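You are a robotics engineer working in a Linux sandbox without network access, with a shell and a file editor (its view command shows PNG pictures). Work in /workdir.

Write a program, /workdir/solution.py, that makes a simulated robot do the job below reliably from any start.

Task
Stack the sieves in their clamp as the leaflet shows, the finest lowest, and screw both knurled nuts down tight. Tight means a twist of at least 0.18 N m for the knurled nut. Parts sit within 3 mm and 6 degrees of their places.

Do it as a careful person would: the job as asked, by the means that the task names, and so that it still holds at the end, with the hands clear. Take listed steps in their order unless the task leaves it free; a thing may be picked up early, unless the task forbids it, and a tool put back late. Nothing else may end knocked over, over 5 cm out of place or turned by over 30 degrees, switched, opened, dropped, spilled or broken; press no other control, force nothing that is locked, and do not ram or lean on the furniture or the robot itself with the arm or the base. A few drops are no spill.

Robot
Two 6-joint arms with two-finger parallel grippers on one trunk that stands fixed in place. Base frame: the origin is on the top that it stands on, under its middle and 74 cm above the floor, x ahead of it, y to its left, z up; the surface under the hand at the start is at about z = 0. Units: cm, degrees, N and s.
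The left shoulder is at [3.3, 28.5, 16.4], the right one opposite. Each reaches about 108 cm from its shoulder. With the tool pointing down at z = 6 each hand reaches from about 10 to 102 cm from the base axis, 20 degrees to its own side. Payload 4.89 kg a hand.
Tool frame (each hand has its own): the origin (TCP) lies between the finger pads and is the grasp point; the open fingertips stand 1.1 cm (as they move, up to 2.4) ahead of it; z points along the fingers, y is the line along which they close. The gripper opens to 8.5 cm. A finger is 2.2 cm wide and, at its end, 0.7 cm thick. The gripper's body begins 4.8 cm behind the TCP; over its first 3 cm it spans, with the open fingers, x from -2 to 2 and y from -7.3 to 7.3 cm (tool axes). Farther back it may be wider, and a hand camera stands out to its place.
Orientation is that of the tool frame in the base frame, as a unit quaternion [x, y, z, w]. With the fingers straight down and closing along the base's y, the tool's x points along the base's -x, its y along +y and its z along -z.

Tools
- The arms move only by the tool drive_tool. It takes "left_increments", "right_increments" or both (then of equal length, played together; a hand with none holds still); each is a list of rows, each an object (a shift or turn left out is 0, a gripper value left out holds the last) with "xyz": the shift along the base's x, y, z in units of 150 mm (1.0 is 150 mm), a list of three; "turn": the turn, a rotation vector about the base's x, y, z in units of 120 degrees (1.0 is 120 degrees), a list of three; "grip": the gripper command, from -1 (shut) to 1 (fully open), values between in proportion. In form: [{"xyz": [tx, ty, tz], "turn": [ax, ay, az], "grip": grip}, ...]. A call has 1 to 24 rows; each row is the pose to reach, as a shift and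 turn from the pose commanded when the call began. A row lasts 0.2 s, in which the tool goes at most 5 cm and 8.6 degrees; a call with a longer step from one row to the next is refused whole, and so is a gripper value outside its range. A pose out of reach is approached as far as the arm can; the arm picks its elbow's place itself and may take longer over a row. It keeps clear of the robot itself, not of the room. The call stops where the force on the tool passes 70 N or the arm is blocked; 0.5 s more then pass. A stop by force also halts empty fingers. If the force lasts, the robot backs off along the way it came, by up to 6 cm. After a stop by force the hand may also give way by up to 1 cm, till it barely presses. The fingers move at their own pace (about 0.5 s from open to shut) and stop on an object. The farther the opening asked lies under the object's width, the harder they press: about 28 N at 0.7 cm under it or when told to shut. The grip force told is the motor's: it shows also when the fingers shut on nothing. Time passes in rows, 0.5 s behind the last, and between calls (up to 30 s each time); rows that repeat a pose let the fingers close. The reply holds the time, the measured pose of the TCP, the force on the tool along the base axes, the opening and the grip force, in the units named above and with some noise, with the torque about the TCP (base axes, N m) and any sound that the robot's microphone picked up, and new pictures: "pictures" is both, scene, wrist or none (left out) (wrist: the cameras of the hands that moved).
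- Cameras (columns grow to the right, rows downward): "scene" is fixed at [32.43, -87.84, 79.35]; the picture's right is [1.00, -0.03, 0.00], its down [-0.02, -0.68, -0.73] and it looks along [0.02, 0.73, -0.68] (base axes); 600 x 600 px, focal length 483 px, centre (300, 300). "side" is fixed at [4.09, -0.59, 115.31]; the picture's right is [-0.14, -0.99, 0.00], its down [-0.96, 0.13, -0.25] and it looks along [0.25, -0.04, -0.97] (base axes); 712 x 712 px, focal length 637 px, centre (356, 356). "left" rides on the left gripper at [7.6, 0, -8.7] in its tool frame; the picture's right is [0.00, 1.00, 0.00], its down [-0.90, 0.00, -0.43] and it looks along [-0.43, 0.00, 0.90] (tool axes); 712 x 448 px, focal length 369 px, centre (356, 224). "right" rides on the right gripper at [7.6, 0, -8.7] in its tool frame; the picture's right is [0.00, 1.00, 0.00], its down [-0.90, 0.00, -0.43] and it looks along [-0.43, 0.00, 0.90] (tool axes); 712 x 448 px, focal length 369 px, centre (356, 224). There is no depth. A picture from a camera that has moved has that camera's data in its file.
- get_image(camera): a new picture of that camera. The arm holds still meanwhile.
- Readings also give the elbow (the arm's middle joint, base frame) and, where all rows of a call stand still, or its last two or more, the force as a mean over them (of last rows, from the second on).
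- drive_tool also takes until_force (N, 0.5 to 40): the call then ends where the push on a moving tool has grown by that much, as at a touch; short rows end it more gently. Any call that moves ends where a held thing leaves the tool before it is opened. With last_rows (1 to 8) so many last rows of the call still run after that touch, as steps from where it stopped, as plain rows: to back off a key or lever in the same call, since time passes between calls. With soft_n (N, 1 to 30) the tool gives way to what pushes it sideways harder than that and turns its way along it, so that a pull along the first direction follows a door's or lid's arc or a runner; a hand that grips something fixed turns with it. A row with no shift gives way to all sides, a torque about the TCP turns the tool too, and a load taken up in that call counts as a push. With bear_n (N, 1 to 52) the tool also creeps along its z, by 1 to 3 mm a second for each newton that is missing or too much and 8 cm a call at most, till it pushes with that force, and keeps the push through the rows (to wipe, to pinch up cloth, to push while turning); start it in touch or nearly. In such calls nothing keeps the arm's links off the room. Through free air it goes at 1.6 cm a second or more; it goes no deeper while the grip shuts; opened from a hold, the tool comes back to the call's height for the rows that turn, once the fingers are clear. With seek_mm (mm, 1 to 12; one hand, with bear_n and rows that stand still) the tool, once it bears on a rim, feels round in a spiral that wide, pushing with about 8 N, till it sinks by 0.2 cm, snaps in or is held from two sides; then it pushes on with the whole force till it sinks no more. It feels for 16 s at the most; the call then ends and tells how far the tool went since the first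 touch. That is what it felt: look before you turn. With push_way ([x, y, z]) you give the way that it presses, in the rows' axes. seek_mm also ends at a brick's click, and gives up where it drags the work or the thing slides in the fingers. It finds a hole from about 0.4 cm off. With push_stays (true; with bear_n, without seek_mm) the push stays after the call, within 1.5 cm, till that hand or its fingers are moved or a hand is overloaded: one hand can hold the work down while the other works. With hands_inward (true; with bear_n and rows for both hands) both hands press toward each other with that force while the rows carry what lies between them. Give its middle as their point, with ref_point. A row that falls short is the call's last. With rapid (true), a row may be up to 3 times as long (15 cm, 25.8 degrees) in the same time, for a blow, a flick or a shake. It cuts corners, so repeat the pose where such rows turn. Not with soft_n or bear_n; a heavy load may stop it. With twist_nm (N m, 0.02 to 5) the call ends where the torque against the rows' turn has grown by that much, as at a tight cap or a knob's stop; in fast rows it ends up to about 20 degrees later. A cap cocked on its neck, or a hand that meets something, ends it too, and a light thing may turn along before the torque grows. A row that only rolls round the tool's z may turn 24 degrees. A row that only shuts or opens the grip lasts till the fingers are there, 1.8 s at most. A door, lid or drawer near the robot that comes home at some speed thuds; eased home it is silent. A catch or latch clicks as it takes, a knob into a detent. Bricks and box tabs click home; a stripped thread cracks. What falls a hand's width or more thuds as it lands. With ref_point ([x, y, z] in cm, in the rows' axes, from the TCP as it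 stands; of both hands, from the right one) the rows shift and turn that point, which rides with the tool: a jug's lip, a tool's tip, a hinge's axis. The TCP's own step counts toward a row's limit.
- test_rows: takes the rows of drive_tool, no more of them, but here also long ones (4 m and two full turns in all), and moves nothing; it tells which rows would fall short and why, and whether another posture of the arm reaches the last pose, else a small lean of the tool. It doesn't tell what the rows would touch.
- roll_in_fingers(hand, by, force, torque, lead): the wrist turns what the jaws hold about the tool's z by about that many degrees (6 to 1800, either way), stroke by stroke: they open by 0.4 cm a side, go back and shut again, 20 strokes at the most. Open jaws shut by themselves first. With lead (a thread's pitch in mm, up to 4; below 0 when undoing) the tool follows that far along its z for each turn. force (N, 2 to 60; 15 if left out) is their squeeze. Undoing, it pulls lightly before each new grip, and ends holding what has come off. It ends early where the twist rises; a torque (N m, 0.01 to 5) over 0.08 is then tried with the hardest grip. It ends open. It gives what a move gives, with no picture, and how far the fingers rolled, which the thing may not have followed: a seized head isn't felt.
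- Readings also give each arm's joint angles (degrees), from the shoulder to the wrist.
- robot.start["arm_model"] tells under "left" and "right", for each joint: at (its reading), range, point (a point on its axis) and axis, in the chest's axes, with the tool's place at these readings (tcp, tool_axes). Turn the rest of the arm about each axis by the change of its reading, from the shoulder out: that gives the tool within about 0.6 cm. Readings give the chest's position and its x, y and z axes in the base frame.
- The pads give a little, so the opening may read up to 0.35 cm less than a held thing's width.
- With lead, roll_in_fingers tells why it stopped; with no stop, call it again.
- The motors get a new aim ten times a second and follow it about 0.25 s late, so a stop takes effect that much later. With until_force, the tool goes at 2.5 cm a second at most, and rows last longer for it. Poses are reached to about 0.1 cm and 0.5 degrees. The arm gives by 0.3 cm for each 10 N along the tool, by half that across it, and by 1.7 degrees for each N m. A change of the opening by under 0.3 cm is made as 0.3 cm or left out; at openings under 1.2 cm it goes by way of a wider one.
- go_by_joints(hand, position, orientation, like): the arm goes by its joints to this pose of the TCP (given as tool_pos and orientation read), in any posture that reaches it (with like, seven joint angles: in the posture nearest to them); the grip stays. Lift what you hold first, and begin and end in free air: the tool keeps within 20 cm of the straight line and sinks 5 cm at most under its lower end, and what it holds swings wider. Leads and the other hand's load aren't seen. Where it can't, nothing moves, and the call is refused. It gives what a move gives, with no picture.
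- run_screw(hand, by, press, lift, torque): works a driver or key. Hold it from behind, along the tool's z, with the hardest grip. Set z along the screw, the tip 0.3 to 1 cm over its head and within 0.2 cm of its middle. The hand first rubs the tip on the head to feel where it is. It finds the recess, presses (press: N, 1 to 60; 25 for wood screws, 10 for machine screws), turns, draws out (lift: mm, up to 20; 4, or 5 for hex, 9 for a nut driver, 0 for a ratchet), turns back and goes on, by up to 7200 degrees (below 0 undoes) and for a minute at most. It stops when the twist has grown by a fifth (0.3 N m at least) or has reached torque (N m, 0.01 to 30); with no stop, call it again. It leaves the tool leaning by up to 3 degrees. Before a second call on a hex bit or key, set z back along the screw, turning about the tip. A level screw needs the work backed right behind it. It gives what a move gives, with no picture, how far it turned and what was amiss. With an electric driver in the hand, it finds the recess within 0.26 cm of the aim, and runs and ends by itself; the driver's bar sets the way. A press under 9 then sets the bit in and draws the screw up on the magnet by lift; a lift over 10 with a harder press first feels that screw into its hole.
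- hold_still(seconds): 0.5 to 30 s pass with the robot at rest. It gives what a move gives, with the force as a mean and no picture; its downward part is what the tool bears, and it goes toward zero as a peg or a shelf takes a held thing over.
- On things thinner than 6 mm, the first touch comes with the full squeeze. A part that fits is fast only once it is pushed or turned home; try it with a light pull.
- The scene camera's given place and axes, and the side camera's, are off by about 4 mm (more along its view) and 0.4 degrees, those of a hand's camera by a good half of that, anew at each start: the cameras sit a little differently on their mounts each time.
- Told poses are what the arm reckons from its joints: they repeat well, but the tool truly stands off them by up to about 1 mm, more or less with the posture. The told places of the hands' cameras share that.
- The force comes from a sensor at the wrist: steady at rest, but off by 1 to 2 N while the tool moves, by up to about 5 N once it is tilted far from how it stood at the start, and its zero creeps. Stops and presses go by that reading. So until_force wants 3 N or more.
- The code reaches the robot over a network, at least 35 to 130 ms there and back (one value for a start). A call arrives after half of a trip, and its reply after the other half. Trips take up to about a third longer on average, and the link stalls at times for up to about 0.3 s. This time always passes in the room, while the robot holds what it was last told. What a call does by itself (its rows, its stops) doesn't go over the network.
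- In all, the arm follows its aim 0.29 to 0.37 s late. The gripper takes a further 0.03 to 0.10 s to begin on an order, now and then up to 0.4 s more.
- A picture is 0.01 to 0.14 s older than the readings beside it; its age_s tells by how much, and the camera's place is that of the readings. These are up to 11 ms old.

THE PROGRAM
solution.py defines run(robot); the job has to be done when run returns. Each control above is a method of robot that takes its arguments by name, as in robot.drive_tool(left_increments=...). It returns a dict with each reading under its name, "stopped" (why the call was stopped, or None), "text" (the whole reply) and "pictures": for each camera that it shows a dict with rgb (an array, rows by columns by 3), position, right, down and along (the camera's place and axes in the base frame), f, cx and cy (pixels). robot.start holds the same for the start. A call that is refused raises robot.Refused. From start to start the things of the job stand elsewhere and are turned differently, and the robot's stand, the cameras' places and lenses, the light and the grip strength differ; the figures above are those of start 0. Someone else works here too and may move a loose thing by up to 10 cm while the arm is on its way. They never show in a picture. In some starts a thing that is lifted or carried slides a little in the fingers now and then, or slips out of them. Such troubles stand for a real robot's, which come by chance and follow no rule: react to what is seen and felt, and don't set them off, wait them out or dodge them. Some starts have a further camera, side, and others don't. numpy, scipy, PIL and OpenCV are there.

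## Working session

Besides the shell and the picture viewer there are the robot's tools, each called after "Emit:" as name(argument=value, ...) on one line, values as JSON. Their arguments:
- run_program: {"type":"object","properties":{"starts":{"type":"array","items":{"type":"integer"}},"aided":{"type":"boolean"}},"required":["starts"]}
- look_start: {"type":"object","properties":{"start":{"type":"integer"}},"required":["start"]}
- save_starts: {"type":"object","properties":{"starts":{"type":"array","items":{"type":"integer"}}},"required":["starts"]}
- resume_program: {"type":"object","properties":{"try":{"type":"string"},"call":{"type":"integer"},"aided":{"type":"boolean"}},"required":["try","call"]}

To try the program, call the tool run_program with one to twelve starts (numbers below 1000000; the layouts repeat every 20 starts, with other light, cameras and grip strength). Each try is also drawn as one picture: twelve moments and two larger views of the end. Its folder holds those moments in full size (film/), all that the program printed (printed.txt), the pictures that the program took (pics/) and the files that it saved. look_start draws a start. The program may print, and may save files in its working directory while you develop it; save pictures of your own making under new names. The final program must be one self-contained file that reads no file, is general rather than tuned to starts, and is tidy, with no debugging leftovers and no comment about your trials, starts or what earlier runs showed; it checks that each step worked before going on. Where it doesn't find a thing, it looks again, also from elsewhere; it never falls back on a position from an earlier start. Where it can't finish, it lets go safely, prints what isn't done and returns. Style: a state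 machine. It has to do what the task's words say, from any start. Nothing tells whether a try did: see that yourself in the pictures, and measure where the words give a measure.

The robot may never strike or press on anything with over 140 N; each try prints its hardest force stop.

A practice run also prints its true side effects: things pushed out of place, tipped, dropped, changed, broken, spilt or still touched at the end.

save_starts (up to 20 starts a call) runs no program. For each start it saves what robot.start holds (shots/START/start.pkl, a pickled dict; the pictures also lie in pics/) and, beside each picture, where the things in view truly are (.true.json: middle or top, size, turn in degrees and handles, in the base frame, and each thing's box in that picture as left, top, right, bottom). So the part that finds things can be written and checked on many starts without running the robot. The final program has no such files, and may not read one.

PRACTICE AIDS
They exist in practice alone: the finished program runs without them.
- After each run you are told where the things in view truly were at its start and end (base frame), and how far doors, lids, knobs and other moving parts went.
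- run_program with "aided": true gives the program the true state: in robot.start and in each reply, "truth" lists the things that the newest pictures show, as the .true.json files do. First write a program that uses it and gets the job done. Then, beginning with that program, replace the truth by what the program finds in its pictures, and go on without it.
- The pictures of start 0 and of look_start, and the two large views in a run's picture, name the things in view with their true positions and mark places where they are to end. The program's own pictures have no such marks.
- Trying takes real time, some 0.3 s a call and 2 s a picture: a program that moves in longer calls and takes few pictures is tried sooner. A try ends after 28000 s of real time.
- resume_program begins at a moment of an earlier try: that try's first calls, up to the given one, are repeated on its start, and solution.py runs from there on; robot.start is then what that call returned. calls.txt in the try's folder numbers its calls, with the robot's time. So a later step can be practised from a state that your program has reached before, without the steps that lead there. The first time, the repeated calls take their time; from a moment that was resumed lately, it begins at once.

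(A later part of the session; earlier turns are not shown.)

```bash
cd /workdir; ls; ls src dev; wc -l src/*.py; cat src/a_head.py src/b_kin.py
```

```text
dev
pics
runs
shots
solution.py
src
start0
truth.py
dev:
base.py
e1.py
e2.py
e3.py
e4.py
env.py
fake.py
geo.py
harness.py
logs.py
mont.py
t_cam.py
t_col.py
t_dim.py
t_find.py
t_fing.py
t_fit.py
t_kin.py
t_lab.py
t_surv.py

src:
a_head.py
b_kin.py
c_see.py
d_find.py
e_arm.py
f_scene.py
g_plan.py
h_job.py
   83 src/a_head.py
  137 src/b_kin.py
  298 src/c_see.py
  143 src/d_find.py
  143 src/e_arm.py
  219 src/f_scene.py
  136 src/g_plan.py
  296 src/h_job.py
 1455 total
"""Stack the sieves in their clamp, fit bar and washers, and screw both nuts down tight.

Units are cm, degrees and N in the robot's base frame. A hand pose is
[x, y, z, heading, tilt]: the fingers always close along a level line, the heading
is the way the hand camera faces, and a positive tilt leans the fingertips that way.
"""
import itertools
from dataclasses import dataclass, field
from functools import cache, cached_property

import cv2
import numpy as np
from scipy.spatial.transform import Rotation

# ---------------------------------------------------------------- the kit

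SIEVES = ("purple", "blue", "teal", "green", "yellow", "orange", "red")  # finest first
STACK = ("pan",) + SIEVES + ("lid",)
STEPS = STACK + ("bar", "washer", "washer", "nut", "nut")


@dataclass(frozen=True)
class Shape:
    radius: float  # what it takes up on the table
    height: float
    width: float  # between the pads
    pinch: float  # height of the fingertips over its underside
    opening: float  # of the fingers as they come and go


CUP = Shape(2.77, 2.6, 5.6, 1.0, 7.0)
SHAPES = {
    **{name: CUP for name in ("pan",) + SIEVES},
    "lid": Shape(2.73, 2.4, 2.4, 1.3, 4.2),
    "bar": Shape(1.28, 1.4, 2.6, 0.3, 4.4),
    "washer": Shape(1.09, 1.0, 2.2, 0.25, 3.8),
    "nut": Shape(1.43, 1.6, 2.9, 0.35, 4.5),
}
BORE, SPIGOT, LID_TOP, KNOB = 2.5, 0.63, 1.07, 1.18
BAR_HALF, HOLE, COLLAR = 8.47, 0.45, 0.6
BASE_HALF, BASE_TOP, RING, RING_TOP, FLOOR = (9.47, 4.98), 1.8, 3.06, 2.6, 1.9
SPAN, POST, SHOULDER, STUD, STUD_TOP = 7.0, 0.74, 20.4, 0.375, 23.8
PITCH = 2.0  # of the stack
THREAD = 1.25  # mm a turn
TWIST = 0.28  # N m; the task asks for 0.18 at least

UP = np.array([0.0, 0.0, 1.0])


class Setback(Exception):
    """A step did not work out; it may be tried again."""


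class Stuck(Exception):
    """The job cannot go on."""


def wrap(angle, period=360.0):
    return (angle + period / 2) % period - period / 2


def unit(angle):
    """Level unit vector(s) at a bearing."""
    a = np.radians(angle)
    return np.stack([np.cos(a), np.sin(a), np.zeros_like(a)], -1)


def bearing(v):
    return np.degrees(np.arctan2(v[..., 1], v[..., 0]))


def norm(v):
    return np.linalg.norm(v, axis=-1)


def dot(a, b):
    return (a * b).sum(-1)


def at_height(point, z):
    return np.array([point[0], point[1], z], float)


# ---------------------------------------------------------------- the robot's shape

MIRROR = {"right": 1.0, "left": -1.0}
ROOT = np.array([6.0, -42.0, 16.4])  # of the right arm; the left one mirrors it
UPPER_ARM, FOREARM, WRIST_SIDE, WRIST_AHEAD, HAND_LENGTH = 42.5, 39.2, 13.4, 10.0, 24.2
JOINT_LOW = np.array([-165.0, -90.0, 15.0, -60.0, 25.0, -168.0])
JOINT_HIGH = np.array([165.0, 105.0, 156.0, 265.0, 155.0, 168.0])
OPEN = 8.5


def pose(point, heading, tilt=0.0):
    return np.array([*point, heading, tilt], float)


def raised(p, dz):
    return p + np.array([0, 0, dz, 0, 0])


def tool_axes(p):
    """Rotation matrix (or matrices) of hand poses."""
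    ahead, side = unit(p[..., 3]), unit(p[..., 3] + 90)
    t = np.radians(p[..., 4])[..., None]
    return np.stack([-ahead * np.cos(t) - UP * np.sin(t), side, ahead * np.sin(t) - UP * np.cos(t)], -1)


def tip_lead(opening):
    """How far the fingertips stand ahead of the TCP."""
    sine = 0.643 - (OPEN - opening) / 11.4
    return 1.1 + 5.7 * (np.sqrt(1 - sine**2) - 0.766)


def hand_balls(opening):
    """The hand as balls (x, y, z, radius) in the tool frame."""
    dy, dz = (opening - OPEN) / 2, tip_lead(opening) - 1.1
    finger = [(0.7, 4.65, 0.7, 0.42, 1), (0.65, 4.7, -0.3, 0.52, 1), (0.55, 4.9, -1.5, 0.75, 1),
              (0.5, 5.3, -2.9, 1.1, 1), (0.5, 6.7, -4.0, 0.9, 1), (0.4, 6.6, -6.2, 0.95, 0.6),
              (0.5, 6.2, -8.5, 1.0, 0.3), (1.1, 3.6, -5.0, 1.0, 0.7)]
    balls = [(sx * x, sy * (y + dy * share), z + dz * share, r)
             for x, y, z, r, share in finger for sx in (1, -1) for sy in (1, -1)]
    balls += [(0, 1.8, -7.0, 2.2), (0, -1.8, -7.0, 2.2), (8.1, 0, -9.8, 3.1), (5.0, 0, -11.5, 1.9)]
    balls += [(0, 0, z, 4.2) for z in (-10.5, -14, -17.5, -21, -24.2, -27)]
    return np.array(balls)


def arm_chain(side, poses):
    """Inverse kinematics, elbow up: joint angles, the balls of the inner arm and of the outer arm."""
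    flip = np.array([1.0, MIRROR[side], 1.0])
    axes = tool_axes(poses)
    x_axis, z_axis = axes[..., 0] * flip, axes[..., 2] * flip
    wrist = poses[:, :3] * flip - HAND_LENGTH * z_axis - ROOT
    with np.errstate(invalid="ignore"):
        pan = bearing(wrist) - np.degrees(np.arcsin(WRIST_SIDE / norm(wrist[:, :2])))
        out, inward = unit(pan), unit(pan + 90)
        dip = np.arctan2(-dot(z_axis, out), -z_axis[:, 2])
        ahead = out * np.cos(dip)[:, None] - UP * np.sin(dip)[:, None]
        knuckle = wrist - WRIST_AHEAD * ahead
        r, h = dot(knuckle, out), knuckle[:, 2]
        bend = np.arccos((r**2 + h**2 - UPPER_ARM**2 - FOREARM**2) / (2 * UPPER_ARM * FOREARM))
    lean = np.arctan2(r, h) - np.arctan2(FOREARM * np.sin(bend), UPPER_ARM + FOREARM * np.cos(bend))
    roll = np.arctan2(dot(np.cross(-ahead, x_axis), z_axis), dot(-ahead, x_axis))
    joints = np.column_stack([pan, np.degrees(np.column_stack(
        [lean, bend, lean + bend - dip, np.arccos(dot(z_axis, inward)), roll]))])
    elbow = UPPER_ARM * (out * np.sin(lean)[:, None] + UP * np.cos(lean)[:, None])
    fore_end = knuckle - 12.7 * inward
    inner = [(inward * d, 6.3) for d in (0, 5, 10, 15.8)]
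    inner += [(13.8 * inward + elbow * s, 5.5) for s in np.linspace(0.15, 1, 7)]
    outer = [(elbow + inward * d, 6.0) for d in (1, 8, 14)]
    outer += [(elbow + (fore_end - elbow) * s, 4.3) for s in np.linspace(0.12, 1, 8)]
    outer += [(knuckle - inward * d, 4.2) for d in (14.5, 9, 4.5, 0)] + [(wrist - 5 * ahead, 4.1)]

    def balls(parts):
        return np.stack([np.column_stack([(c + ROOT) * flip, np.full(len(c), r)]) for c, r in parts], 1)

    return joints, balls(inner), balls(outer)


def carried(balls, poses):
    """Balls of the tool frame at each of the poses."""
    centres = poses[:, None, :3] + np.einsum("nij,kj->nki", tool_axes(poses), balls[:, :3])
    return np.concatenate([centres, np.broadcast_to(balls[:, 3:], centres.shape[:2] + (1,))], -1)


def ball_gap(a, b):
    return (norm(a[:, :, None, :3] - b[:, None, :, :3]) - a[:, :, None, 3] - b[:, None, :, 3]).min((1, 2))


def prism(centre, top, radius=0.0, half=(0.0, 0.0), angle=0.0, bottom=-1.0):
    """An upright obstacle whose ground plan is a rounded rectangle."""
    return [centre[0], centre[1], np.cos(np.radians(angle)), np.sin(np.radians(angle)), *half, radius, bottom, top]


def prism_gap(balls, prisms):
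    x, y, c, s, hx, hy, radius, bottom, top = np.array(prisms, float).T
    dx, dy, z = balls[..., 0, None] - x, balls[..., 1, None] - y, balls[..., 2, None]
    level = np.hypot(np.maximum(abs(dx * c + dy * s) - hx, 0), np.maximum(abs(dy * c - dx * s) - hy, 0)) - radius
    upright = np.maximum(bottom - z, z - top)
    gap = np.hypot(np.maximum(level, 0), np.maximum(upright, 0)) + np.minimum(np.maximum(level, upright), 0)
    return (gap - balls[..., 3, None]).min((-1, -2))


def arm_foot(side):
    centre = ROOT * [1, MIRROR[side], 1]
    return [prism(centre, 24, 6.2), prism(centre, 2.5, 7.7)]


FAR_AWAY = [prism((1000, 0), 0)]
CAMERA_STAND = [prism((0, 0), 8, 5.2), prism((-2, 0), 12, half=(10, 3), bottom=7),
                prism((-3, 0), 40, 1.8, (3, 0)), prism((-12, 0), 120, 2.0, (7, 0), bottom=40)]


def clearance(side, poses, tool, prisms, other_arm, margin):
    """The room to spare round the arm at each pose; far below zero where the pose is out of reach."""
    joints, inner, outer = arm_chain(side, poses)
    hand = carried(tool, poses)
    moving = np.concatenate([hand, outer], 1)
    low = np.concatenate([hand, outer[:, -5:]], 1)
    gap = np.minimum.reduce([
        prism_gap(np.concatenate([moving, inner], 1), prisms) - margin,
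        prism_gap(low, arm_foot(side)) - 0.5,
        ball_gap(low, inner) - 1.5,
        ball_gap(hand[:, tool[:, 2] > -13], outer[:, :-2]) - 1.0,
        ball_gap(moving[:, moving[0, :, 3] > 2], other_arm[None]) - 4.0,
        (hand[..., 2] - hand[..., 3]).min(1) + 1.5,
    ])
    reachable = ((joints > JOINT_LOW) & (joints < JOINT_HIGH)).all(1)
    return np.where(reachable, gap, -99.0)


def sampled(way, stride=4.5, turn=7.5):
    """The poses along straight legs through the waypoints, the first left out."""
    poses = []
    for a, b in zip(way, way[1:]):
        n = int(np.ceil(max(norm(b[:3] - a[:3]) / stride, norm(b[3:] - a[3:]) / turn, 1e-6)))
        poses += [a + (b - a) * (i + 1) / n for i in range(n)]
    return np.array(poses)
```

```bash
cd /workdir; cat src/c_see.py
```

```text
# ---------------------------------------------------------------- pictures and outlines

ANY, DARK, VIVID = 0, 1, 2  # what lies on the inner side of an edge
FAINT = 1.5  # grey levels a pixel; a weaker edge does not count


@dataclass(frozen=True)
class Camera:
    """A hand camera's place and axes in the tool frame, and the colour that the table has for it."""
    place: np.ndarray
    axes: np.ndarray
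    table: np.ndarray


NOMINAL = Camera(np.array([7.58, 0.0, -8.72]), Rotation.from_euler("zy", [90, -25.5], degrees=True).as_matrix(),
                 np.full(3, 150.0))


class View:
    """A hand camera's picture, placed by the tool's pose."""

    def __init__(self, picture, camera, tcp, tool, opening):
        self.rgb = np.asarray(picture["rgb"], np.float32)
        self.f, self.centre = picture["f"], np.array([picture["cx"], picture["cy"]]) - 0.5
        self.camera, self.tcp, self.tool, self.opening = camera, tcp, tool, opening
        self.eye, self.axes = tcp + tool @ camera.place, tool @ camera.axes

    def project(self, points):
        seen = (points - self.eye) @ self.axes
        return self.centre + self.f * seen[..., :2] / np.maximum(seen[..., 2:], 0.5)

    def on_level(self, pixels, z):
        """Where the rays of these pixels meet a height."""
        rays = np.concatenate([(pixels - self.centre) / self.f, np.ones_like(pixels[..., :1])], -1) @ self.axes.T
        return self.eye + rays * (z - self.eye[2]) / np.minimum(rays[..., 2:], -0.05)

    @cached_property
    def open_to_view(self):
        """1 where the fingers hide nothing."""
        mask = np.zeros(self.rgb.shape[:2], np.float32)
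        mask[3:-3, 3:-3] = 1
        y, z = self.opening / 2, tip_lead(self.opening)
        pad = [(1.2, y - 0.05, z + 0.1), (1.2, y + 0.85, z + 0.1), (1.2, y - 0.05, z - 3.9), (1.2, y + 1.7, z - 3.9)]
        links = [(1.5, y, z - 3.3), (1.5, y + 1.8, z - 3.0), (1.6, y + 4.2, z - 4.5), (1.6, y, z - 6), (1.6, y + 4.2, z - 6)]
        for corners, side in itertools.product((pad, links), (1, -1)):
            box = np.array([(sx * x, side * y, z) for x, y, z in corners for sx in (1, -1)])
            hull = cv2.convexHull(self.project(self.tcp + box @ self.tool.T).astype(np.float32))
            cv2.fillConvexPoly(mask, np.round(hull).astype(np.int32), 0)
        return mask

    def table_colour(self):
        """The commonest bright colour in the part of the table that the robot works on."""
        rows, columns = np.mgrid[4:self.rgb.shape[0]:6, 4:self.rgb.shape[1]:6]
        spots = self.on_level(np.stack([columns, rows], -1).astype(float), 0)
        inside = (self.open_to_view[rows, columns] > 0) & (abs(spots[..., 0] - 28) < 18) & (abs(spots[..., 1]) < 58)
        colours = self.rgb[rows, columns][inside] + 1
        warmth = colours[:, 0] / colours[:, 2]
        return np.median(colours[(warmth >= np.quantile(warmth, 0.4)) & (warmth <= np.quantile(warmth, 0.8))], 0)

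    @cached_property
    def balanced(self):
        """The picture in units of the table's colour."""
        image = cv2.GaussianBlur(self.rgb, (0, 0), 0.7) / self.camera.table.astype(np.float32)
        coarse = image[::6, ::6].reshape(-1, 3)
        table = coarse[(np.ptp(coarse, axis=1) < 0.06 * coarse.mean(1)) & (coarse.mean(1) > 0.5)]
        return image / np.float32(np.median(table) if len(table) > 200 else 1)

    @cached_property
    def tint(self):
        """Two colour coordinates that shade does not change; the table's are zero."""
        r, g, b = cv2.split(self.balanced)
        return np.dstack([r - g, (r + g - 2 * b) / 3**0.5]) / (r + g + b + 0.15)[..., None]

    def hiding(self, *bodies):
        """The view's mask with the convex hulls of further sets of points blanked."""
        mask = self.open_to_view.copy()
        for points in bodies:
            hull = cv2.convexHull(np.clip(self.project(points), -9999, 9999).astype(np.float32))
            cv2.fillConvexPoly(mask, np.round(hull).astype(np.int32), 0)
        return mask

    @cached_property
    def slopes(self):
        """Gradients by column and by row of brightness, vividness and the two tints."""
        layers = np.dstack([150 * self.balanced.mean(-1), 250 * norm(self.tint), 250 * self.tint])
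        return [cv2.Sobel(layers, cv2.CV_32F, *order, scale=1 / 8) for order in ((1, 0), (0, 1))]

    def edge_strength(self, pixels, normals, inside):
        """How strong an edge of the given kind is at each pixel, across its outward normal."""
        across = sum(sample(slope, pixels) * normals[..., i, None] for i, slope in enumerate(self.slopes))
        either = norm(across[..., [0, 2, 3]])
        return np.maximum(np.choose(inside, [either, across[..., 0], -across[..., 1]]), 0)


def sample(image, pixels):
    flat = pixels.reshape(-1, 1, 2).astype(np.float32)
    values = np.concatenate([cv2.remap(image, flat[i:i + 30000], None, cv2.INTER_LINEAR) for i in range(0, len(flat), 30000)])
    return values.reshape(pixels.shape[:-1] + image.shape[2:])


def edges(points, tangents, inside):
    """Edge points as rows of place, direction (anticlockwise round what they bound) and kind."""
    points = np.asarray(points, float).reshape(-1, 3)
    return np.column_stack([points, np.broadcast_to(tangents, points.shape), np.full(len(points), inside)])


def line(a, b, count, inside=ANY):
    return edges(np.linspace(a, b, count), np.subtract(b, a) / norm(np.subtract(b, a)), inside)


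def arc(radius, z, eye=None, near=True, inside=ANY, centre=(0, 0), count=48, hollow=False):
    """A level circle; given the eye, only its part that faces the eye, or only the rest."""
    angles = np.arange(count) * 360 / count
    points = at_height(centre, z) + radius * unit(angles)
    keep = np.ones(count, bool) if eye is None else (dot(eye - points, unit(angles)) > 0) == near
    return edges(points, unit(angles + (-90 if hollow else 90)), inside)[keep]


def flanks(radius, low, high, eye, count, inside=ANY, centre=(0, 0)):
    """The two straight sides of an upright cylinder."""
    towards = (eye - at_height(centre, 0))[:2]
    if norm(towards) < 1.3 * radius:
        return np.zeros((0, 7))
    half = np.degrees(np.arccos(radius / norm(towards)))
    left, right = (at_height(centre, 0) + radius * unit(bearing(towards) + s * half) for s in (1, -1))
    return np.vstack([line(left + low * UP, left + high * UP, count, inside),
                      line(right + high * UP, right + low * UP, count, inside)])


def can(radius, low, high, eye, inside=ANY, centre=(0, 0), count=48):
    """The silhouette of an upright cylinder."""
    return np.vstack([arc(radius, high, eye, False, inside, centre, count), arc(radius, low, eye, True, inside, centre, count)])


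def rectangle(half, z, count):
    corners = [np.array([sx * half[0], sy * half[1], z]) for sx, sy in ((1, 1), (-1, 1), (-1, -1), (1, -1))]
    return np.vstack([line(a + 0.06 * (b - a), b + 0.06 * (a - b), max(4, int(count * norm(b - a) / 4 / sum(half))))
                      for a, b in zip(corners, corners[1:] + corners[:1])])


@dataclass
class Fit:
    """Where a body stands, and the share of its outline that was in view and that was found there."""
    origin: np.ndarray
    axes: np.ndarray
    in_view: float = 0.0
    found: float = 0.0

    @property
    def angle(self):
        return bearing(self.axes[:, 0])


def level_axes(angle):
    return np.stack([unit(angle), unit(angle + 90.0), UP], -1)


def projected(view, outline, origin, axes):
    points = origin[..., None, :] + outline[:, :3] @ np.swapaxes(axes, -1, -2)
    pixels = view.project(points)
    along = view.project(points + 0.02 * outline[:, 3:6] @ np.swapaxes(axes, -1, -2)) - pixels
    along /= norm(along)[..., None] + 1e-9
    return points, pixels, np.stack([-along[..., 1], along[..., 0]], -1)


def best_shift(view, shape, origin, axes, shifts, turns=(0.0,), mask=None):
    """The shift and level turn at which an outline lies best on the picture's edges."""
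    outline = shape((view.eye - origin) @ axes)
    mask = view.open_to_view if mask is None else mask
    best = (-1.0, origin, axes)
    for turn in turns:
        turned = level_axes(turn) @ axes
        _, pixels, normals = projected(view, outline, origin + shifts, turned)
        strength = view.edge_strength(pixels, normals, outline[:, 6].astype(int))
        shown = sample(mask, pixels)
        score = (shown * strength / (strength + 6)).sum(1) / (shown.sum(1) + 0.25 * len(outline))
        if score.max() > best[0]:
            best = (score.max(), origin + shifts[score.argmax()], turned)
    return best[1:]


def refine(view, shape, origin, axes, spread, reaches=(4, 3, 2, 1.5), mask=None):
    """Fit an outline to the picture's edges; spread holds how far each shift and turn (body axes) is in doubt."""
    mask = view.open_to_view if mask is None else mask
    scale = np.array(spread, float) * [1, 1, 1, *[np.pi / 180] * 3]
    moved = np.zeros(6)
    for reach in reaches:
        outline = shape((view.eye - origin) @ axes)
        points, pixels, normals = projected(view, outline, origin, axes)
        steps = np.arange(-reach - 1, reach + 1.01, 0.25)
        profile = view.edge_strength(pixels[:, None] + steps[:, None] * normals[:, None], normals[:, None],
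                                     outline[:, 6:].astype(int))
        profile = cv2.GaussianBlur(profile.astype(np.float32), (9, 1), 1.8, borderType=cv2.BORDER_REPLICATE)
        peaks = (profile[:, 1:-1] >= profile[:, :-2]) & (profile[:, 1:-1] > profile[:, 2:])
        rated = peaks * np.sqrt(profile[:, 1:-1]) * np.exp(-0.5 * (steps[1:-1] / reach) ** 2)
        offset, strength = steps[1:-1][rated.argmax(1)], (peaks * profile[:, 1:-1])[np.arange(len(rated)), rated.argmax(1)]
        shown = sample(mask, pixels) > 0.99
        motions = [np.broadcast_to(a, points.shape) for a in axes.T] + [np.cross(a, points - origin) for a in axes.T]
        jacobian = np.stack([dot(view.project(points + 1e-3 * m) - pixels, normals) * 1e3 for m in motions], 1) * scale
        step = np.zeros(6)
        for _ in range(5):
            weight = shown * strength / (strength + 4) / (1 + ((offset - jacobian @ step) / (0.35 * reach)) ** 2) ** 2
            step = np.linalg.solve(jacobian.T * weight @ jacobian + np.eye(6), jacobian.T @ (weight * offset) - moved)
        moved += step
        origin = origin + axes @ (step * scale)[:3]
        axes = axes @ Rotation.from_rotvec((step * scale)[3:]).as_matrix()
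    on_edge = (abs(offset - jacobian @ step) < 0.6 + 0.02 * view.f / norm(view.eye - origin)) & (strength > FAINT)
    return Fit(origin, axes, shown.mean(), (shown & on_edge).sum() / max(shown.sum(), 1))


FINGER_EDGES = (  # of the open finger on the picture's left, in the tool frame
    ((-1.07, -4.27, -2.4), (-1.07, -4.27, 0.2), 14, DARK), ((-0.57, -4.245, 1.0), (0.63, -4.245, 1.0), 10, DARK),
    ((1.13, -4.36, 0.7), (1.13, -4.84, 0.71), 8, DARK), ((0.73, -5.61, -1.19), (0.73, -5.62, -2.19), 10, DARK),
    ((1.38, -5.53, -3.67), (1.38, -5.98, -3.83), 8, DARK), ((1.13, -4.42, -2.5), (1.13, -4.42, 0.4), 12, ANY),
    ((1.13, -4.9, -2.67), (1.13, -4.55, -2.69), 6, ANY))


def fingers_outline(eye):
    """Both open fingers, measured from the camera's nominal place."""
    place, flip = NOMINAL.place, np.array([1, -1, 1])
    return np.vstack([line(a - place, b - place, count, inside) for a, b, count, inside in FINGER_EDGES]
                     + [line(b * flip - place, a * flip - place, count, inside) for a, b, count, inside in FINGER_EDGES])


def fitted_camera(picture, table):
    """The camera's mount as the open fingers in its picture show it, and how well they matched."""
    view = View(picture, NOMINAL, np.zeros(3), np.eye(3), OPEN)
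    frame = np.pad(np.ones(np.array(view.rgb.shape[:2]) - 6, np.float32), 3)
    shifts = grid(0.8, 0.1)[:, None] + np.arange(-0.6, 0.7, 0.2)[:, None] * UP
    origin, axes = best_shift(view, fingers_outline, NOMINAL.place, np.eye(3), shifts.reshape(-1, 3), mask=frame)
    fit = refine(view, fingers_outline, origin, axes, (0.5, 0.5, 0.5, 0.25, 0.25, 0.25), (5, 3, 2, 1.5), frame)
    return Camera(NOMINAL.place + (NOMINAL.place - fit.origin) @ fit.axes, fit.axes.T @ NOMINAL.axes, table), fit.found


def grid(reach, step):
    """Level shifts up to a reach."""
    line_up = np.arange(-round(reach / step), round(reach / step) + 1) * step
    shifts = np.array([(x, y, 0.0) for x in line_up for y in line_up])
    return shifts[norm(shifts) <= reach + step / 2]


def sieve_outline(eye):
    return np.vstack([can(CUP.radius, SPIGOT, CUP.height, eye, VIVID, count=72),
                      arc(BORE - 0.03, CUP.height, 9 * eye, True, VIVID, count=72, hollow=True)])


def pan_outline(eye):
    return np.vstack([arc(CUP.radius, CUP.height, count=72), arc(BORE + 0.04, CUP.height, count=72),
                      arc(CUP.radius, SPIGOT, eye)])


def lid_outline(eye):
    return np.vstack([can(CUP.radius, SPIGOT, LID_TOP, eye), can(KNOB, LID_TOP, SHAPES["lid"].height, eye, DARK)])


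def washer_outline(eye):
    shape = SHAPES["washer"]
    return np.vstack([can(shape.radius, 0.1, shape.height, eye, DARK), arc(HOLE, shape.height, eye * 99, count=16)])


def nut_outline(eye):
    shape = SHAPES["nut"]
    return np.vstack([can(shape.radius, COLLAR, shape.height, eye, VIVID), arc(HOLE - 0.03, shape.height, count=16)])


def bar_outline(eye):
    shape = SHAPES["bar"]
    return np.vstack([rectangle((BAR_HALF, shape.radius), shape.height, 90)]
                     + [arc(HOLE, shape.height, centre=(x, 0), count=20) for x in (SPAN, -SPAN)])


OUTLINES = {**{name: sieve_outline for name in SIEVES}, "pan": pan_outline, "lid": lid_outline,
            "washer": washer_outline, "nut": nut_outline, "bar": bar_outline}


def ring_outline(eye):
    return np.vstack([can(RING, BASE_TOP, RING_TOP, eye, DARK),
                      arc(BORE, RING_TOP, eye, True, DARK, hollow=True), arc(BORE, BASE_TOP, eye, False, DARK, hollow=True)])


def stud_outline(eye, x=0.0, low=SHOULDER):
    return np.vstack([arc(STUD, STUD_TOP - 0.1, eye, False, centre=(x, 0), count=24),
                      flanks(STUD, low + 0.3, STUD_TOP - 0.2, eye, 10, centre=(x, 0))])


def clamp_outline(eye, stack_top=0.0, barred=False):
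    """The clamp without what the stack and the bar hide of it."""
    parts = [ring_outline(eye), rectangle(BASE_HALF, BASE_TOP, 90)]
    for x in (SPAN, -SPAN):
        parts += [flanks(POST, BASE_TOP + 1, SHOULDER - 0.3, eye, 14, centre=(x, 0))] + [stud_outline(eye, x)] * (not barred)
    outline, bar = np.vstack(parts), SHAPES["bar"]
    screens = FAR_AWAY + [prism((0, 0), stack_top, CUP.radius, bottom=RING_TOP)] * (stack_top > RING_TOP)
    screens += [prism((0, 0), SHOULDER + bar.height, half=(BAR_HALF, bar.radius), bottom=SHOULDER)] * barred
    sight = np.linspace(outline[:, :3], eye, 60, axis=1)[:, 1:]
    outline = outline[prism_gap(np.pad(sight, ((0, 0), (0, 0), (0, 1))), screens) > 0.05]
    return np.vstack([outline] + [rectangle((BAR_HALF, bar.radius), SHOULDER + bar.height, 70)] * barred)
```

```bash
cd /workdir; cat src/d_find.py src/e_arm.py
```

```text
# ---------------------------------------------------------------- finding things

HUES = {"red": 27, "orange": 52, "nut": 74, "yellow": 82, "green": 173, "teal": -136, "blue": -104, "purple": -73}
GREY_HUE = -105  # of bare metal, against the table's colour
BENCH = (np.array([-4.0, -72.0]), np.array([59.0, 60.0]))  # where loose parts can lie
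LABEL_HALF, LABEL_SPAN = 28, (1.15, 2.0)  # degrees round the wall, heights on it
LEAFLET_HALF, LEAFLET_DEPTH = 21.0, 19.3
CELL = 0.2


def layer(view, name):
    """How much each pixel is of a colour, is bare metal, or is bright."""
    if name == "light":
        return np.log(view.balanced.mean(-1) + 0.05)
    hue = HUES.get(name, GREY_HUE)
    along, aside = (view.tint @ unit(np.float32(angle))[:2] for angle in (hue, hue + 90))
    if name == "grey":
        return np.clip((along - 0.015) / 0.025, 0, 1) * (norm(view.tint) < 0.12)
    least = 0.11 if name in ("blue", "purple", "teal") else 0.06
    return np.clip((along - least) / 0.05, 0, 1) * np.clip(3 - abs(aside) / (0.085 * abs(along) + 0.003), 0, 1)


class Plan:
    """A view laid flat on a patch of the table, for averaging its layers over rings round each place."""

    def __init__(self, view, low, high):
        self.view = view
        x, y = np.meshgrid(*(np.arange(a - 4.4, b + 4.4, CELL) for a, b in zip(low, high)), indexing="ij")
        self.places = np.dstack([x, y, 0 * x])
        self.inside = (x >= low[0]) & (x <= high[0]) & (y >= low[1]) & (y <= high[1])
        self.level, self.layer = cache(self.level), cache(lambda name: layer(view, name).astype(np.float32))

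    def level(self, z):
        pixels = self.view.project(self.places + z * UP).astype(np.float32)
        return pixels, cv2.remap(self.view.open_to_view, pixels, None, cv2.INTER_NEAREST)

    def mean(self, name, z, inner, outer):
        pixels, shown = self.level(z)
        steps = np.arange(-round(outer / CELL), round(outer / CELL) + 1) * CELL
        radius = np.hypot(steps, steps[:, None])
        ring = ((radius >= inner) & (radius <= outer)).astype(np.float32)
        values = cv2.remap(self.layer(name), pixels, None, cv2.INTER_LINEAR) * shown
        total, share = (cv2.filter2D(image, -1, ring / ring.sum()) for image in (values, shown))
        return np.where(share > 0.5, total / np.maximum(share, 0.5), np.nan)

    def likeness(self, kind):
        """From 0 to 1, how much each place looks like this kind of thing."""
        mean = self.mean
        if kind in SIEVES:
            tests = [mean(kind, 2.6, 2.45, 2.75), 1.5 * (1 - mean(kind, 2.6, 3.4, 4.2))]
        elif kind == "nut":
            tests = [mean(kind, 1.6, 0.6, 1.3), 1.6 - 2 * mean(kind, 1.6, 2.0, 2.7)]
        elif kind == "washer":
            tests = [(mean("light", 1.0, 1.7, 2.2) - mean("light", 1.0, 0.5, 1.0)) / 0.8, 1.5 * (1 - mean("grey", 1.0, 1.7, 2.5))]
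        elif kind == "lid":
            tests = [(mean("light", 1.0, 1.8, 2.6) - mean("light", 2.6, 0, 0.9)) / 0.6, mean("grey", 1.0, 1.5, 2.6),
                     1.5 * (1 - mean("grey", 1.0, 3.5, 4.3))]
        elif kind == "pan":
            tests = [mean("grey", 2.6, 0, 2.0), mean("grey", 2.6, 2.2, 2.7), 1.5 * (1 - mean("grey", 2.6, 3.4, 4.2)),
                     2 + (mean("light", 2.6, 0, 0.9) - mean("light", 2.6, 1.8, 2.7)) / 0.35]
        elif kind == "hole":
            tests = [(mean("light", 1.4, 0.7, 1.1) - mean("light", 1.4, 0, 0.3)) / 0.9, mean("grey", 1.4, 0.7, 1.1)]
        else:
            ring = mean("light", 2.6, 2.55, 3.0)
            tests = [(mean("light", 1.6, 0.5, 1.8) - ring) / 0.8, (mean("light", 1.6, 3.7, 4.4) - ring) / 0.8,
                     1.5 * mean("grey", 1.6, 3.7, 4.4)]
        return np.clip(np.nan_to_num(np.minimum.reduce(tests)), 0, 1) * self.inside + 0.01 * np.nan_to_num(tests[0])

    def seeds(self, kind, count):
        """The likeliest places, well apart."""
        score, seeds = self.likeness(kind), []
        while len(seeds) < count and score.max() > 0.42:
            row, column = np.unravel_index(score.argmax(), score.shape)
            seeds.append((self.places[row, column], min(score.max(), 1.0)))
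            cv2.circle(score, (int(column), int(row)), int((4.5 if kind in STACK else 2.3) / CELL), 0, -1)
        return seeds


def fit_on_table(view, shape, origin, angle, reach, turns=(0.0,)):
    origin, axes = best_shift(view, shape, origin, level_axes(angle), grid(reach, 0.15 if reach < 1.3 else 0.25), turns)
    return refine(view, shape, origin, axes, (0.5, 0.5, 0, 0, 0, 3 * (len(turns) > 1)), (3, 2, 1.5))


def sightings(view, plan, kind):
    """Things of this kind standing on the table in a view, as pairs of fit and merit."""
    if kind == "bar":
        holes = plan.seeds("hole", 14)
        tries = [(fit_on_table(view, bar_outline, (a + b) / 2, bearing(b - a), 0.3, (-1, 0, 1)), min(p, q))
                 for (a, p), (b, q) in itertools.combinations(holes, 2) if abs(norm(a - b) - 2 * SPAN) < 0.6]
    elif kind == "clamp":
        rings = [(fit_on_table(view, ring_outline, seed, 0.0, 0.6), like) for seed, like in plan.seeds("ring", 2)]
        tries = [(fit_on_table(view, clamp_outline, ring.origin, 0.0, 0.1, np.arange(0, 180, 1.5)), like)
                 for ring, like in rings if ring.found > 0.5]
    else:
        tries = [(fit_on_table(view, OUTLINES[kind], seed, 0.0, 1.8 if kind in STACK else 0.9), like)
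                 for seed, like in plan.seeds(kind, 2 if kind in SIEVES else 4)]
    return [(fit, like * fit.found * fit.in_view) for fit, like in tries if fit.found > 0.42 and fit.in_view > 0.5]


def label_bearing(view, origin, axes):
    """Which way a sieve's label faces, about its own axis, or None where the view does not show it."""
    angles = np.arange(0.0, 360)
    wall = CUP.radius * unit(angles)[:, None] + np.linspace(*LABEL_SPAN, 7)[:, None] * UP
    pixels = view.project(origin + wall @ axes.T)
    sight = (view.eye - origin) @ axes - wall[:, 0]
    shown = (dot(sight, unit(angles)) > 0.14 * norm(sight)) & (sample(view.open_to_view, pixels).min(1) > 0.99)
    white = np.log(np.sort(sample(view.balanced, pixels).min(-1), 1)[:, 3:].mean(1) + 0.1)

    def mean(first, last):
        turns = [np.roll(np.where(shown, white, np.nan), -i) for i in range(first, last + 1)]
        return np.mean(turns, 0)

    rise = np.nan_to_num(np.minimum(mean(1, 2) - mean(-2, -1), 1.3 * (mean(1, 12) - mean(-8, -1))))
    fall = np.nan_to_num(np.minimum(mean(-2, -1) - mean(1, 2), 1.3 * (mean(-12, -1) - mean(1, 8))))
    sharp = np.nan_to_num(abs(mean(1, 1) - mean(-1, -1)))
    ends = np.roll(rise * (1 + sharp), LABEL_HALF) + np.roll(fall * (1 + sharp), -LABEL_HALF)
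    return angles[ends.argmax()] if ends.max() > 0.24 else None


def leaflet_prisms(views):
    """The leaflet, a sloping sheet behind the parts, as a flight of steps."""
    x, y = np.meshgrid(np.arange(34, 74, 0.5), np.arange(-70, 60, 0.5), indexing="ij")
    places, votes, shown = np.dstack([x, y, np.full_like(x, 0.5)]), 0, 0
    for view in views:
        pixels = view.project(places)
        mask = sample(view.open_to_view, pixels)
        votes = votes + mask * np.clip(norm(sample(cv2.blur(view.tint, (3, 3)), pixels)) / 0.008 - 2.4, -1, 1)
        shown = shown + mask
    paper = (votes / (shown + 0.3)).astype(np.float32)
    near = np.dstack(np.meshgrid(np.arange(-16, 16.1, 0.5), np.arange(-28, 28.1, 0.5), [0], indexing="ij"))
    best = (-np.inf, None, None)
    for angle in np.arange(-24.0, 25, 1.5):
        deep, wide = dot(near, unit(angle)), abs(dot(near, unit(angle + 90)))
        pattern = np.where((deep > 0) & (wide < LEAFLET_HALF), 1, -1) * (abs(deep) < 4) * (wide < LEAFLET_HALF + 4)
        score = cv2.filter2D(paper, -1, pattern.astype(np.float32), borderType=cv2.BORDER_CONSTANT)
        if score.max() > best[0]:
            best = (score.max(), places[np.unravel_index(score.argmax(), score.shape)], angle)
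    _, foot, angle = best
    steps = (0, 1.2, 2.4, 4, 6, 9, 12, 15.3)
    return [prism(foot + unit(angle) * (a + LEAFLET_DEPTH) / 2, 0.8 + 1.73 * b, 0, ((LEAFLET_DEPTH - a) / 2, LEAFLET_HALF + 0.7), angle)
            for a, b in zip(steps, steps[1:])]


# ---------------------------------------------------------------- moving one arm

MOST_CALLS = 900
ROWS = 22
TRAVEL_MARGIN = 1.5
TRAVEL_HEIGHTS = (14.0, 30.0, 36.0)
HUBS = ((42.0, -26.0), (38.0, -45.0), (44.0, -8.0))  # of the right arm


class Link:
    """The robot and its latest readings."""

    def __init__(self, robot):
        self.robot, self.readings, self.calls = robot, robot.start, 0

    def call(self, name, **arguments):
        self.calls += 1
        if self.calls == MOST_CALLS:
            raise Stuck("the job takes too many moves")
        try:
            reply = getattr(self.robot, name)(**arguments)
        except self.robot.Refused as why:
            raise Setback(f"{name} was refused: {why}") from None
        if "time_s" in reply:
            self.readings = reply
        return reply


class Arm:
    def __init__(self, link, side):
        self.link, self.side = link, side
        self.other = None
        self.load = None
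        self.camera = NOMINAL

    def reading(self, name):
        return self.link.readings[f"{self.side}_{name}"]

    def frame(self):
        return np.array(self.reading("tool_pos")), Rotation.from_quat(self.reading("orientation")).as_matrix()

    def pose(self):
        point, axes = self.frame()
        heading = bearing(axes[:, 1]) - 90
        return pose(point, heading, np.degrees(np.arctan2(dot(axes[:, 2], unit(heading)), -axes[2, 2])))

    def tool(self):
        """The hand and its load as balls."""
        balls = hand_balls(np.clip(self.reading("grip_width"), 0, OPEN))
        return balls if self.load is None else np.vstack([balls, self.load.balls()])

    def body(self, at=None):
        """The whole arm as balls in the base frame."""
        at = (self.pose() if at is None else at)[None]
        _, inner, outer = arm_chain(self.side, at)
        tool = self.tool()
        balls = np.concatenate([inner, outer, carried(tool[tool[:, 3] > 0.8], at)], 1)[0]
        return balls[np.isfinite(balls).all(1)]

    def play(self, poses, opening=None, pictures="none", **options):
        """Drive through the poses, a row each, until a call is stopped."""
        grip = {} if opening is None else {"grip": grip_value(opening)}
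        chunks = np.array_split(poses, -(-len(poses) // ROWS))
        for chunk in chunks:
            point, axes = self.frame()
            turns = Rotation.from_matrix(tool_axes(chunk) @ axes.T).as_rotvec(degrees=True)
            rows = [{"xyz": ((p[:3] - point) / 15).tolist(), "turn": (turn / 120).tolist(), **grip}
                    for p, turn in zip(chunk, turns)]
            reply = self.link.call("drive_tool", **{f"{self.side}_increments": rows}, **options,
                                   pictures=pictures if chunk is chunks[-1] else "none")
            if reply["stopped"]:
                break
        return reply

    def follow(self, way, opening=None, look=False, stride=4.5):
        """Go through free air along the waypoints; with look, return the view from the last one."""
        poses, here = [], self.pose()
        for point in way:
            point = near_heading(point, here) if abs(point[3] - here[3]) > 350 or len(way) == 1 else point
            poses += [*sampled([here, point], stride), point]
            here = point
        reply = self.play(np.array(poses + [here] * look), opening, "wrist" if look else "none")
        if reply["stopped"]:
            raise Setback(f"the {self.side} arm was stopped: {reply['stopped']}")
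        miss = near_heading(self.pose(), here) - here
        if norm(miss[:3]) > 0.5 or norm(miss[3:]) > 2.5:
            raise Setback(f"the {self.side} hand fell short of its pose")
        return self.view(reply) if look else None

    def feel(self, way, stride, force=4.0, look=False):
        """Creep along the waypoints till the hand touches something: whether it did, and the view."""
        here = self.pose()
        poses = sampled([here] + [near_heading(p, here) for p in way], stride, 3.0)
        reply = self.play(np.vstack([poses] + [poses[-1]] * 2 * look), pictures="wrist" if look else "none", until_force=force)
        return bool(reply["stopped"]), self.view(reply) if look and not reply["stopped"] else None

    def grip(self, opening, look=False):
        rows = [{"grip": grip_value(opening)}] * 2
        reply = self.link.call("drive_tool", **{f"{self.side}_increments": rows}, pictures="wrist" if look else "none")
        return self.view(reply) if look else None

    def seek(self, force, reach_mm):
        """Bear down and feel round for a hole."""
        self.link.call("drive_tool", **{f"{self.side}_increments": [{"xyz": [0, 0, 0]}] * 2},
                       bear_n=force, seek_mm=reach_mm, pictures="none")

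    def holds(self):
        return self.load is not None and abs(self.reading("grip_width") - SHAPES[self.load.part.kind].width + 0.08) < 0.4

    def view(self, reply):
        return View(reply["pictures"][self.side], self.camera, *self.frame(), self.reading("grip_width"))

    def route(self, goal, prisms, tool):
        """The shortest free way to a pose out of a few plain ones, or None."""
        start, other = self.pose(), self.other.body()
        ways = []
        for turn in (0, -360, 360):
            end = near_heading(goal, start) + [0, 0, 0, turn, 0]
            if abs(end[3] - start[3]) > 350:
                continue
            ways.append([start, end])
            for height in (max(start[2], end[2]), *TRAVEL_HEIGHTS):
                up, over = (raised(p, max(height - p[2], 0)) for p in (start, end))
                ways.append([up, over, end])
                for (x, y), share in itertools.product(HUBS, (0.5, 0, 1)):
                    hub = pose((x, y * MIRROR[self.side], max(up[2], over[2])), start[3] + share * (end[3] - start[3]))
                    ways.append([up, hub, over, end])
        for way in sorted(ways, key=lambda way: len(sampled([start] + way))):
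            rising = clearance(self.side, sampled([start, way[0]]), tool, FAR_AWAY, other, 0) > -2
            if rising.all() and (clearance(self.side, sampled(way), tool, prisms, other, TRAVEL_MARGIN) > 0).all():
                return [p for before, p in zip([start] + way, way) if norm(p - before) > 1e-6] or [way[-1]]
        return None


def grip_value(opening):
    return float(np.clip(2 * opening / OPEN - 1, -1, 1))


def near_heading(p, other):
    """The same pose, its heading within half a turn of the other's."""
    return pose(p[:3], other[3] + wrap(p[3] - other[3]), p[4])
```

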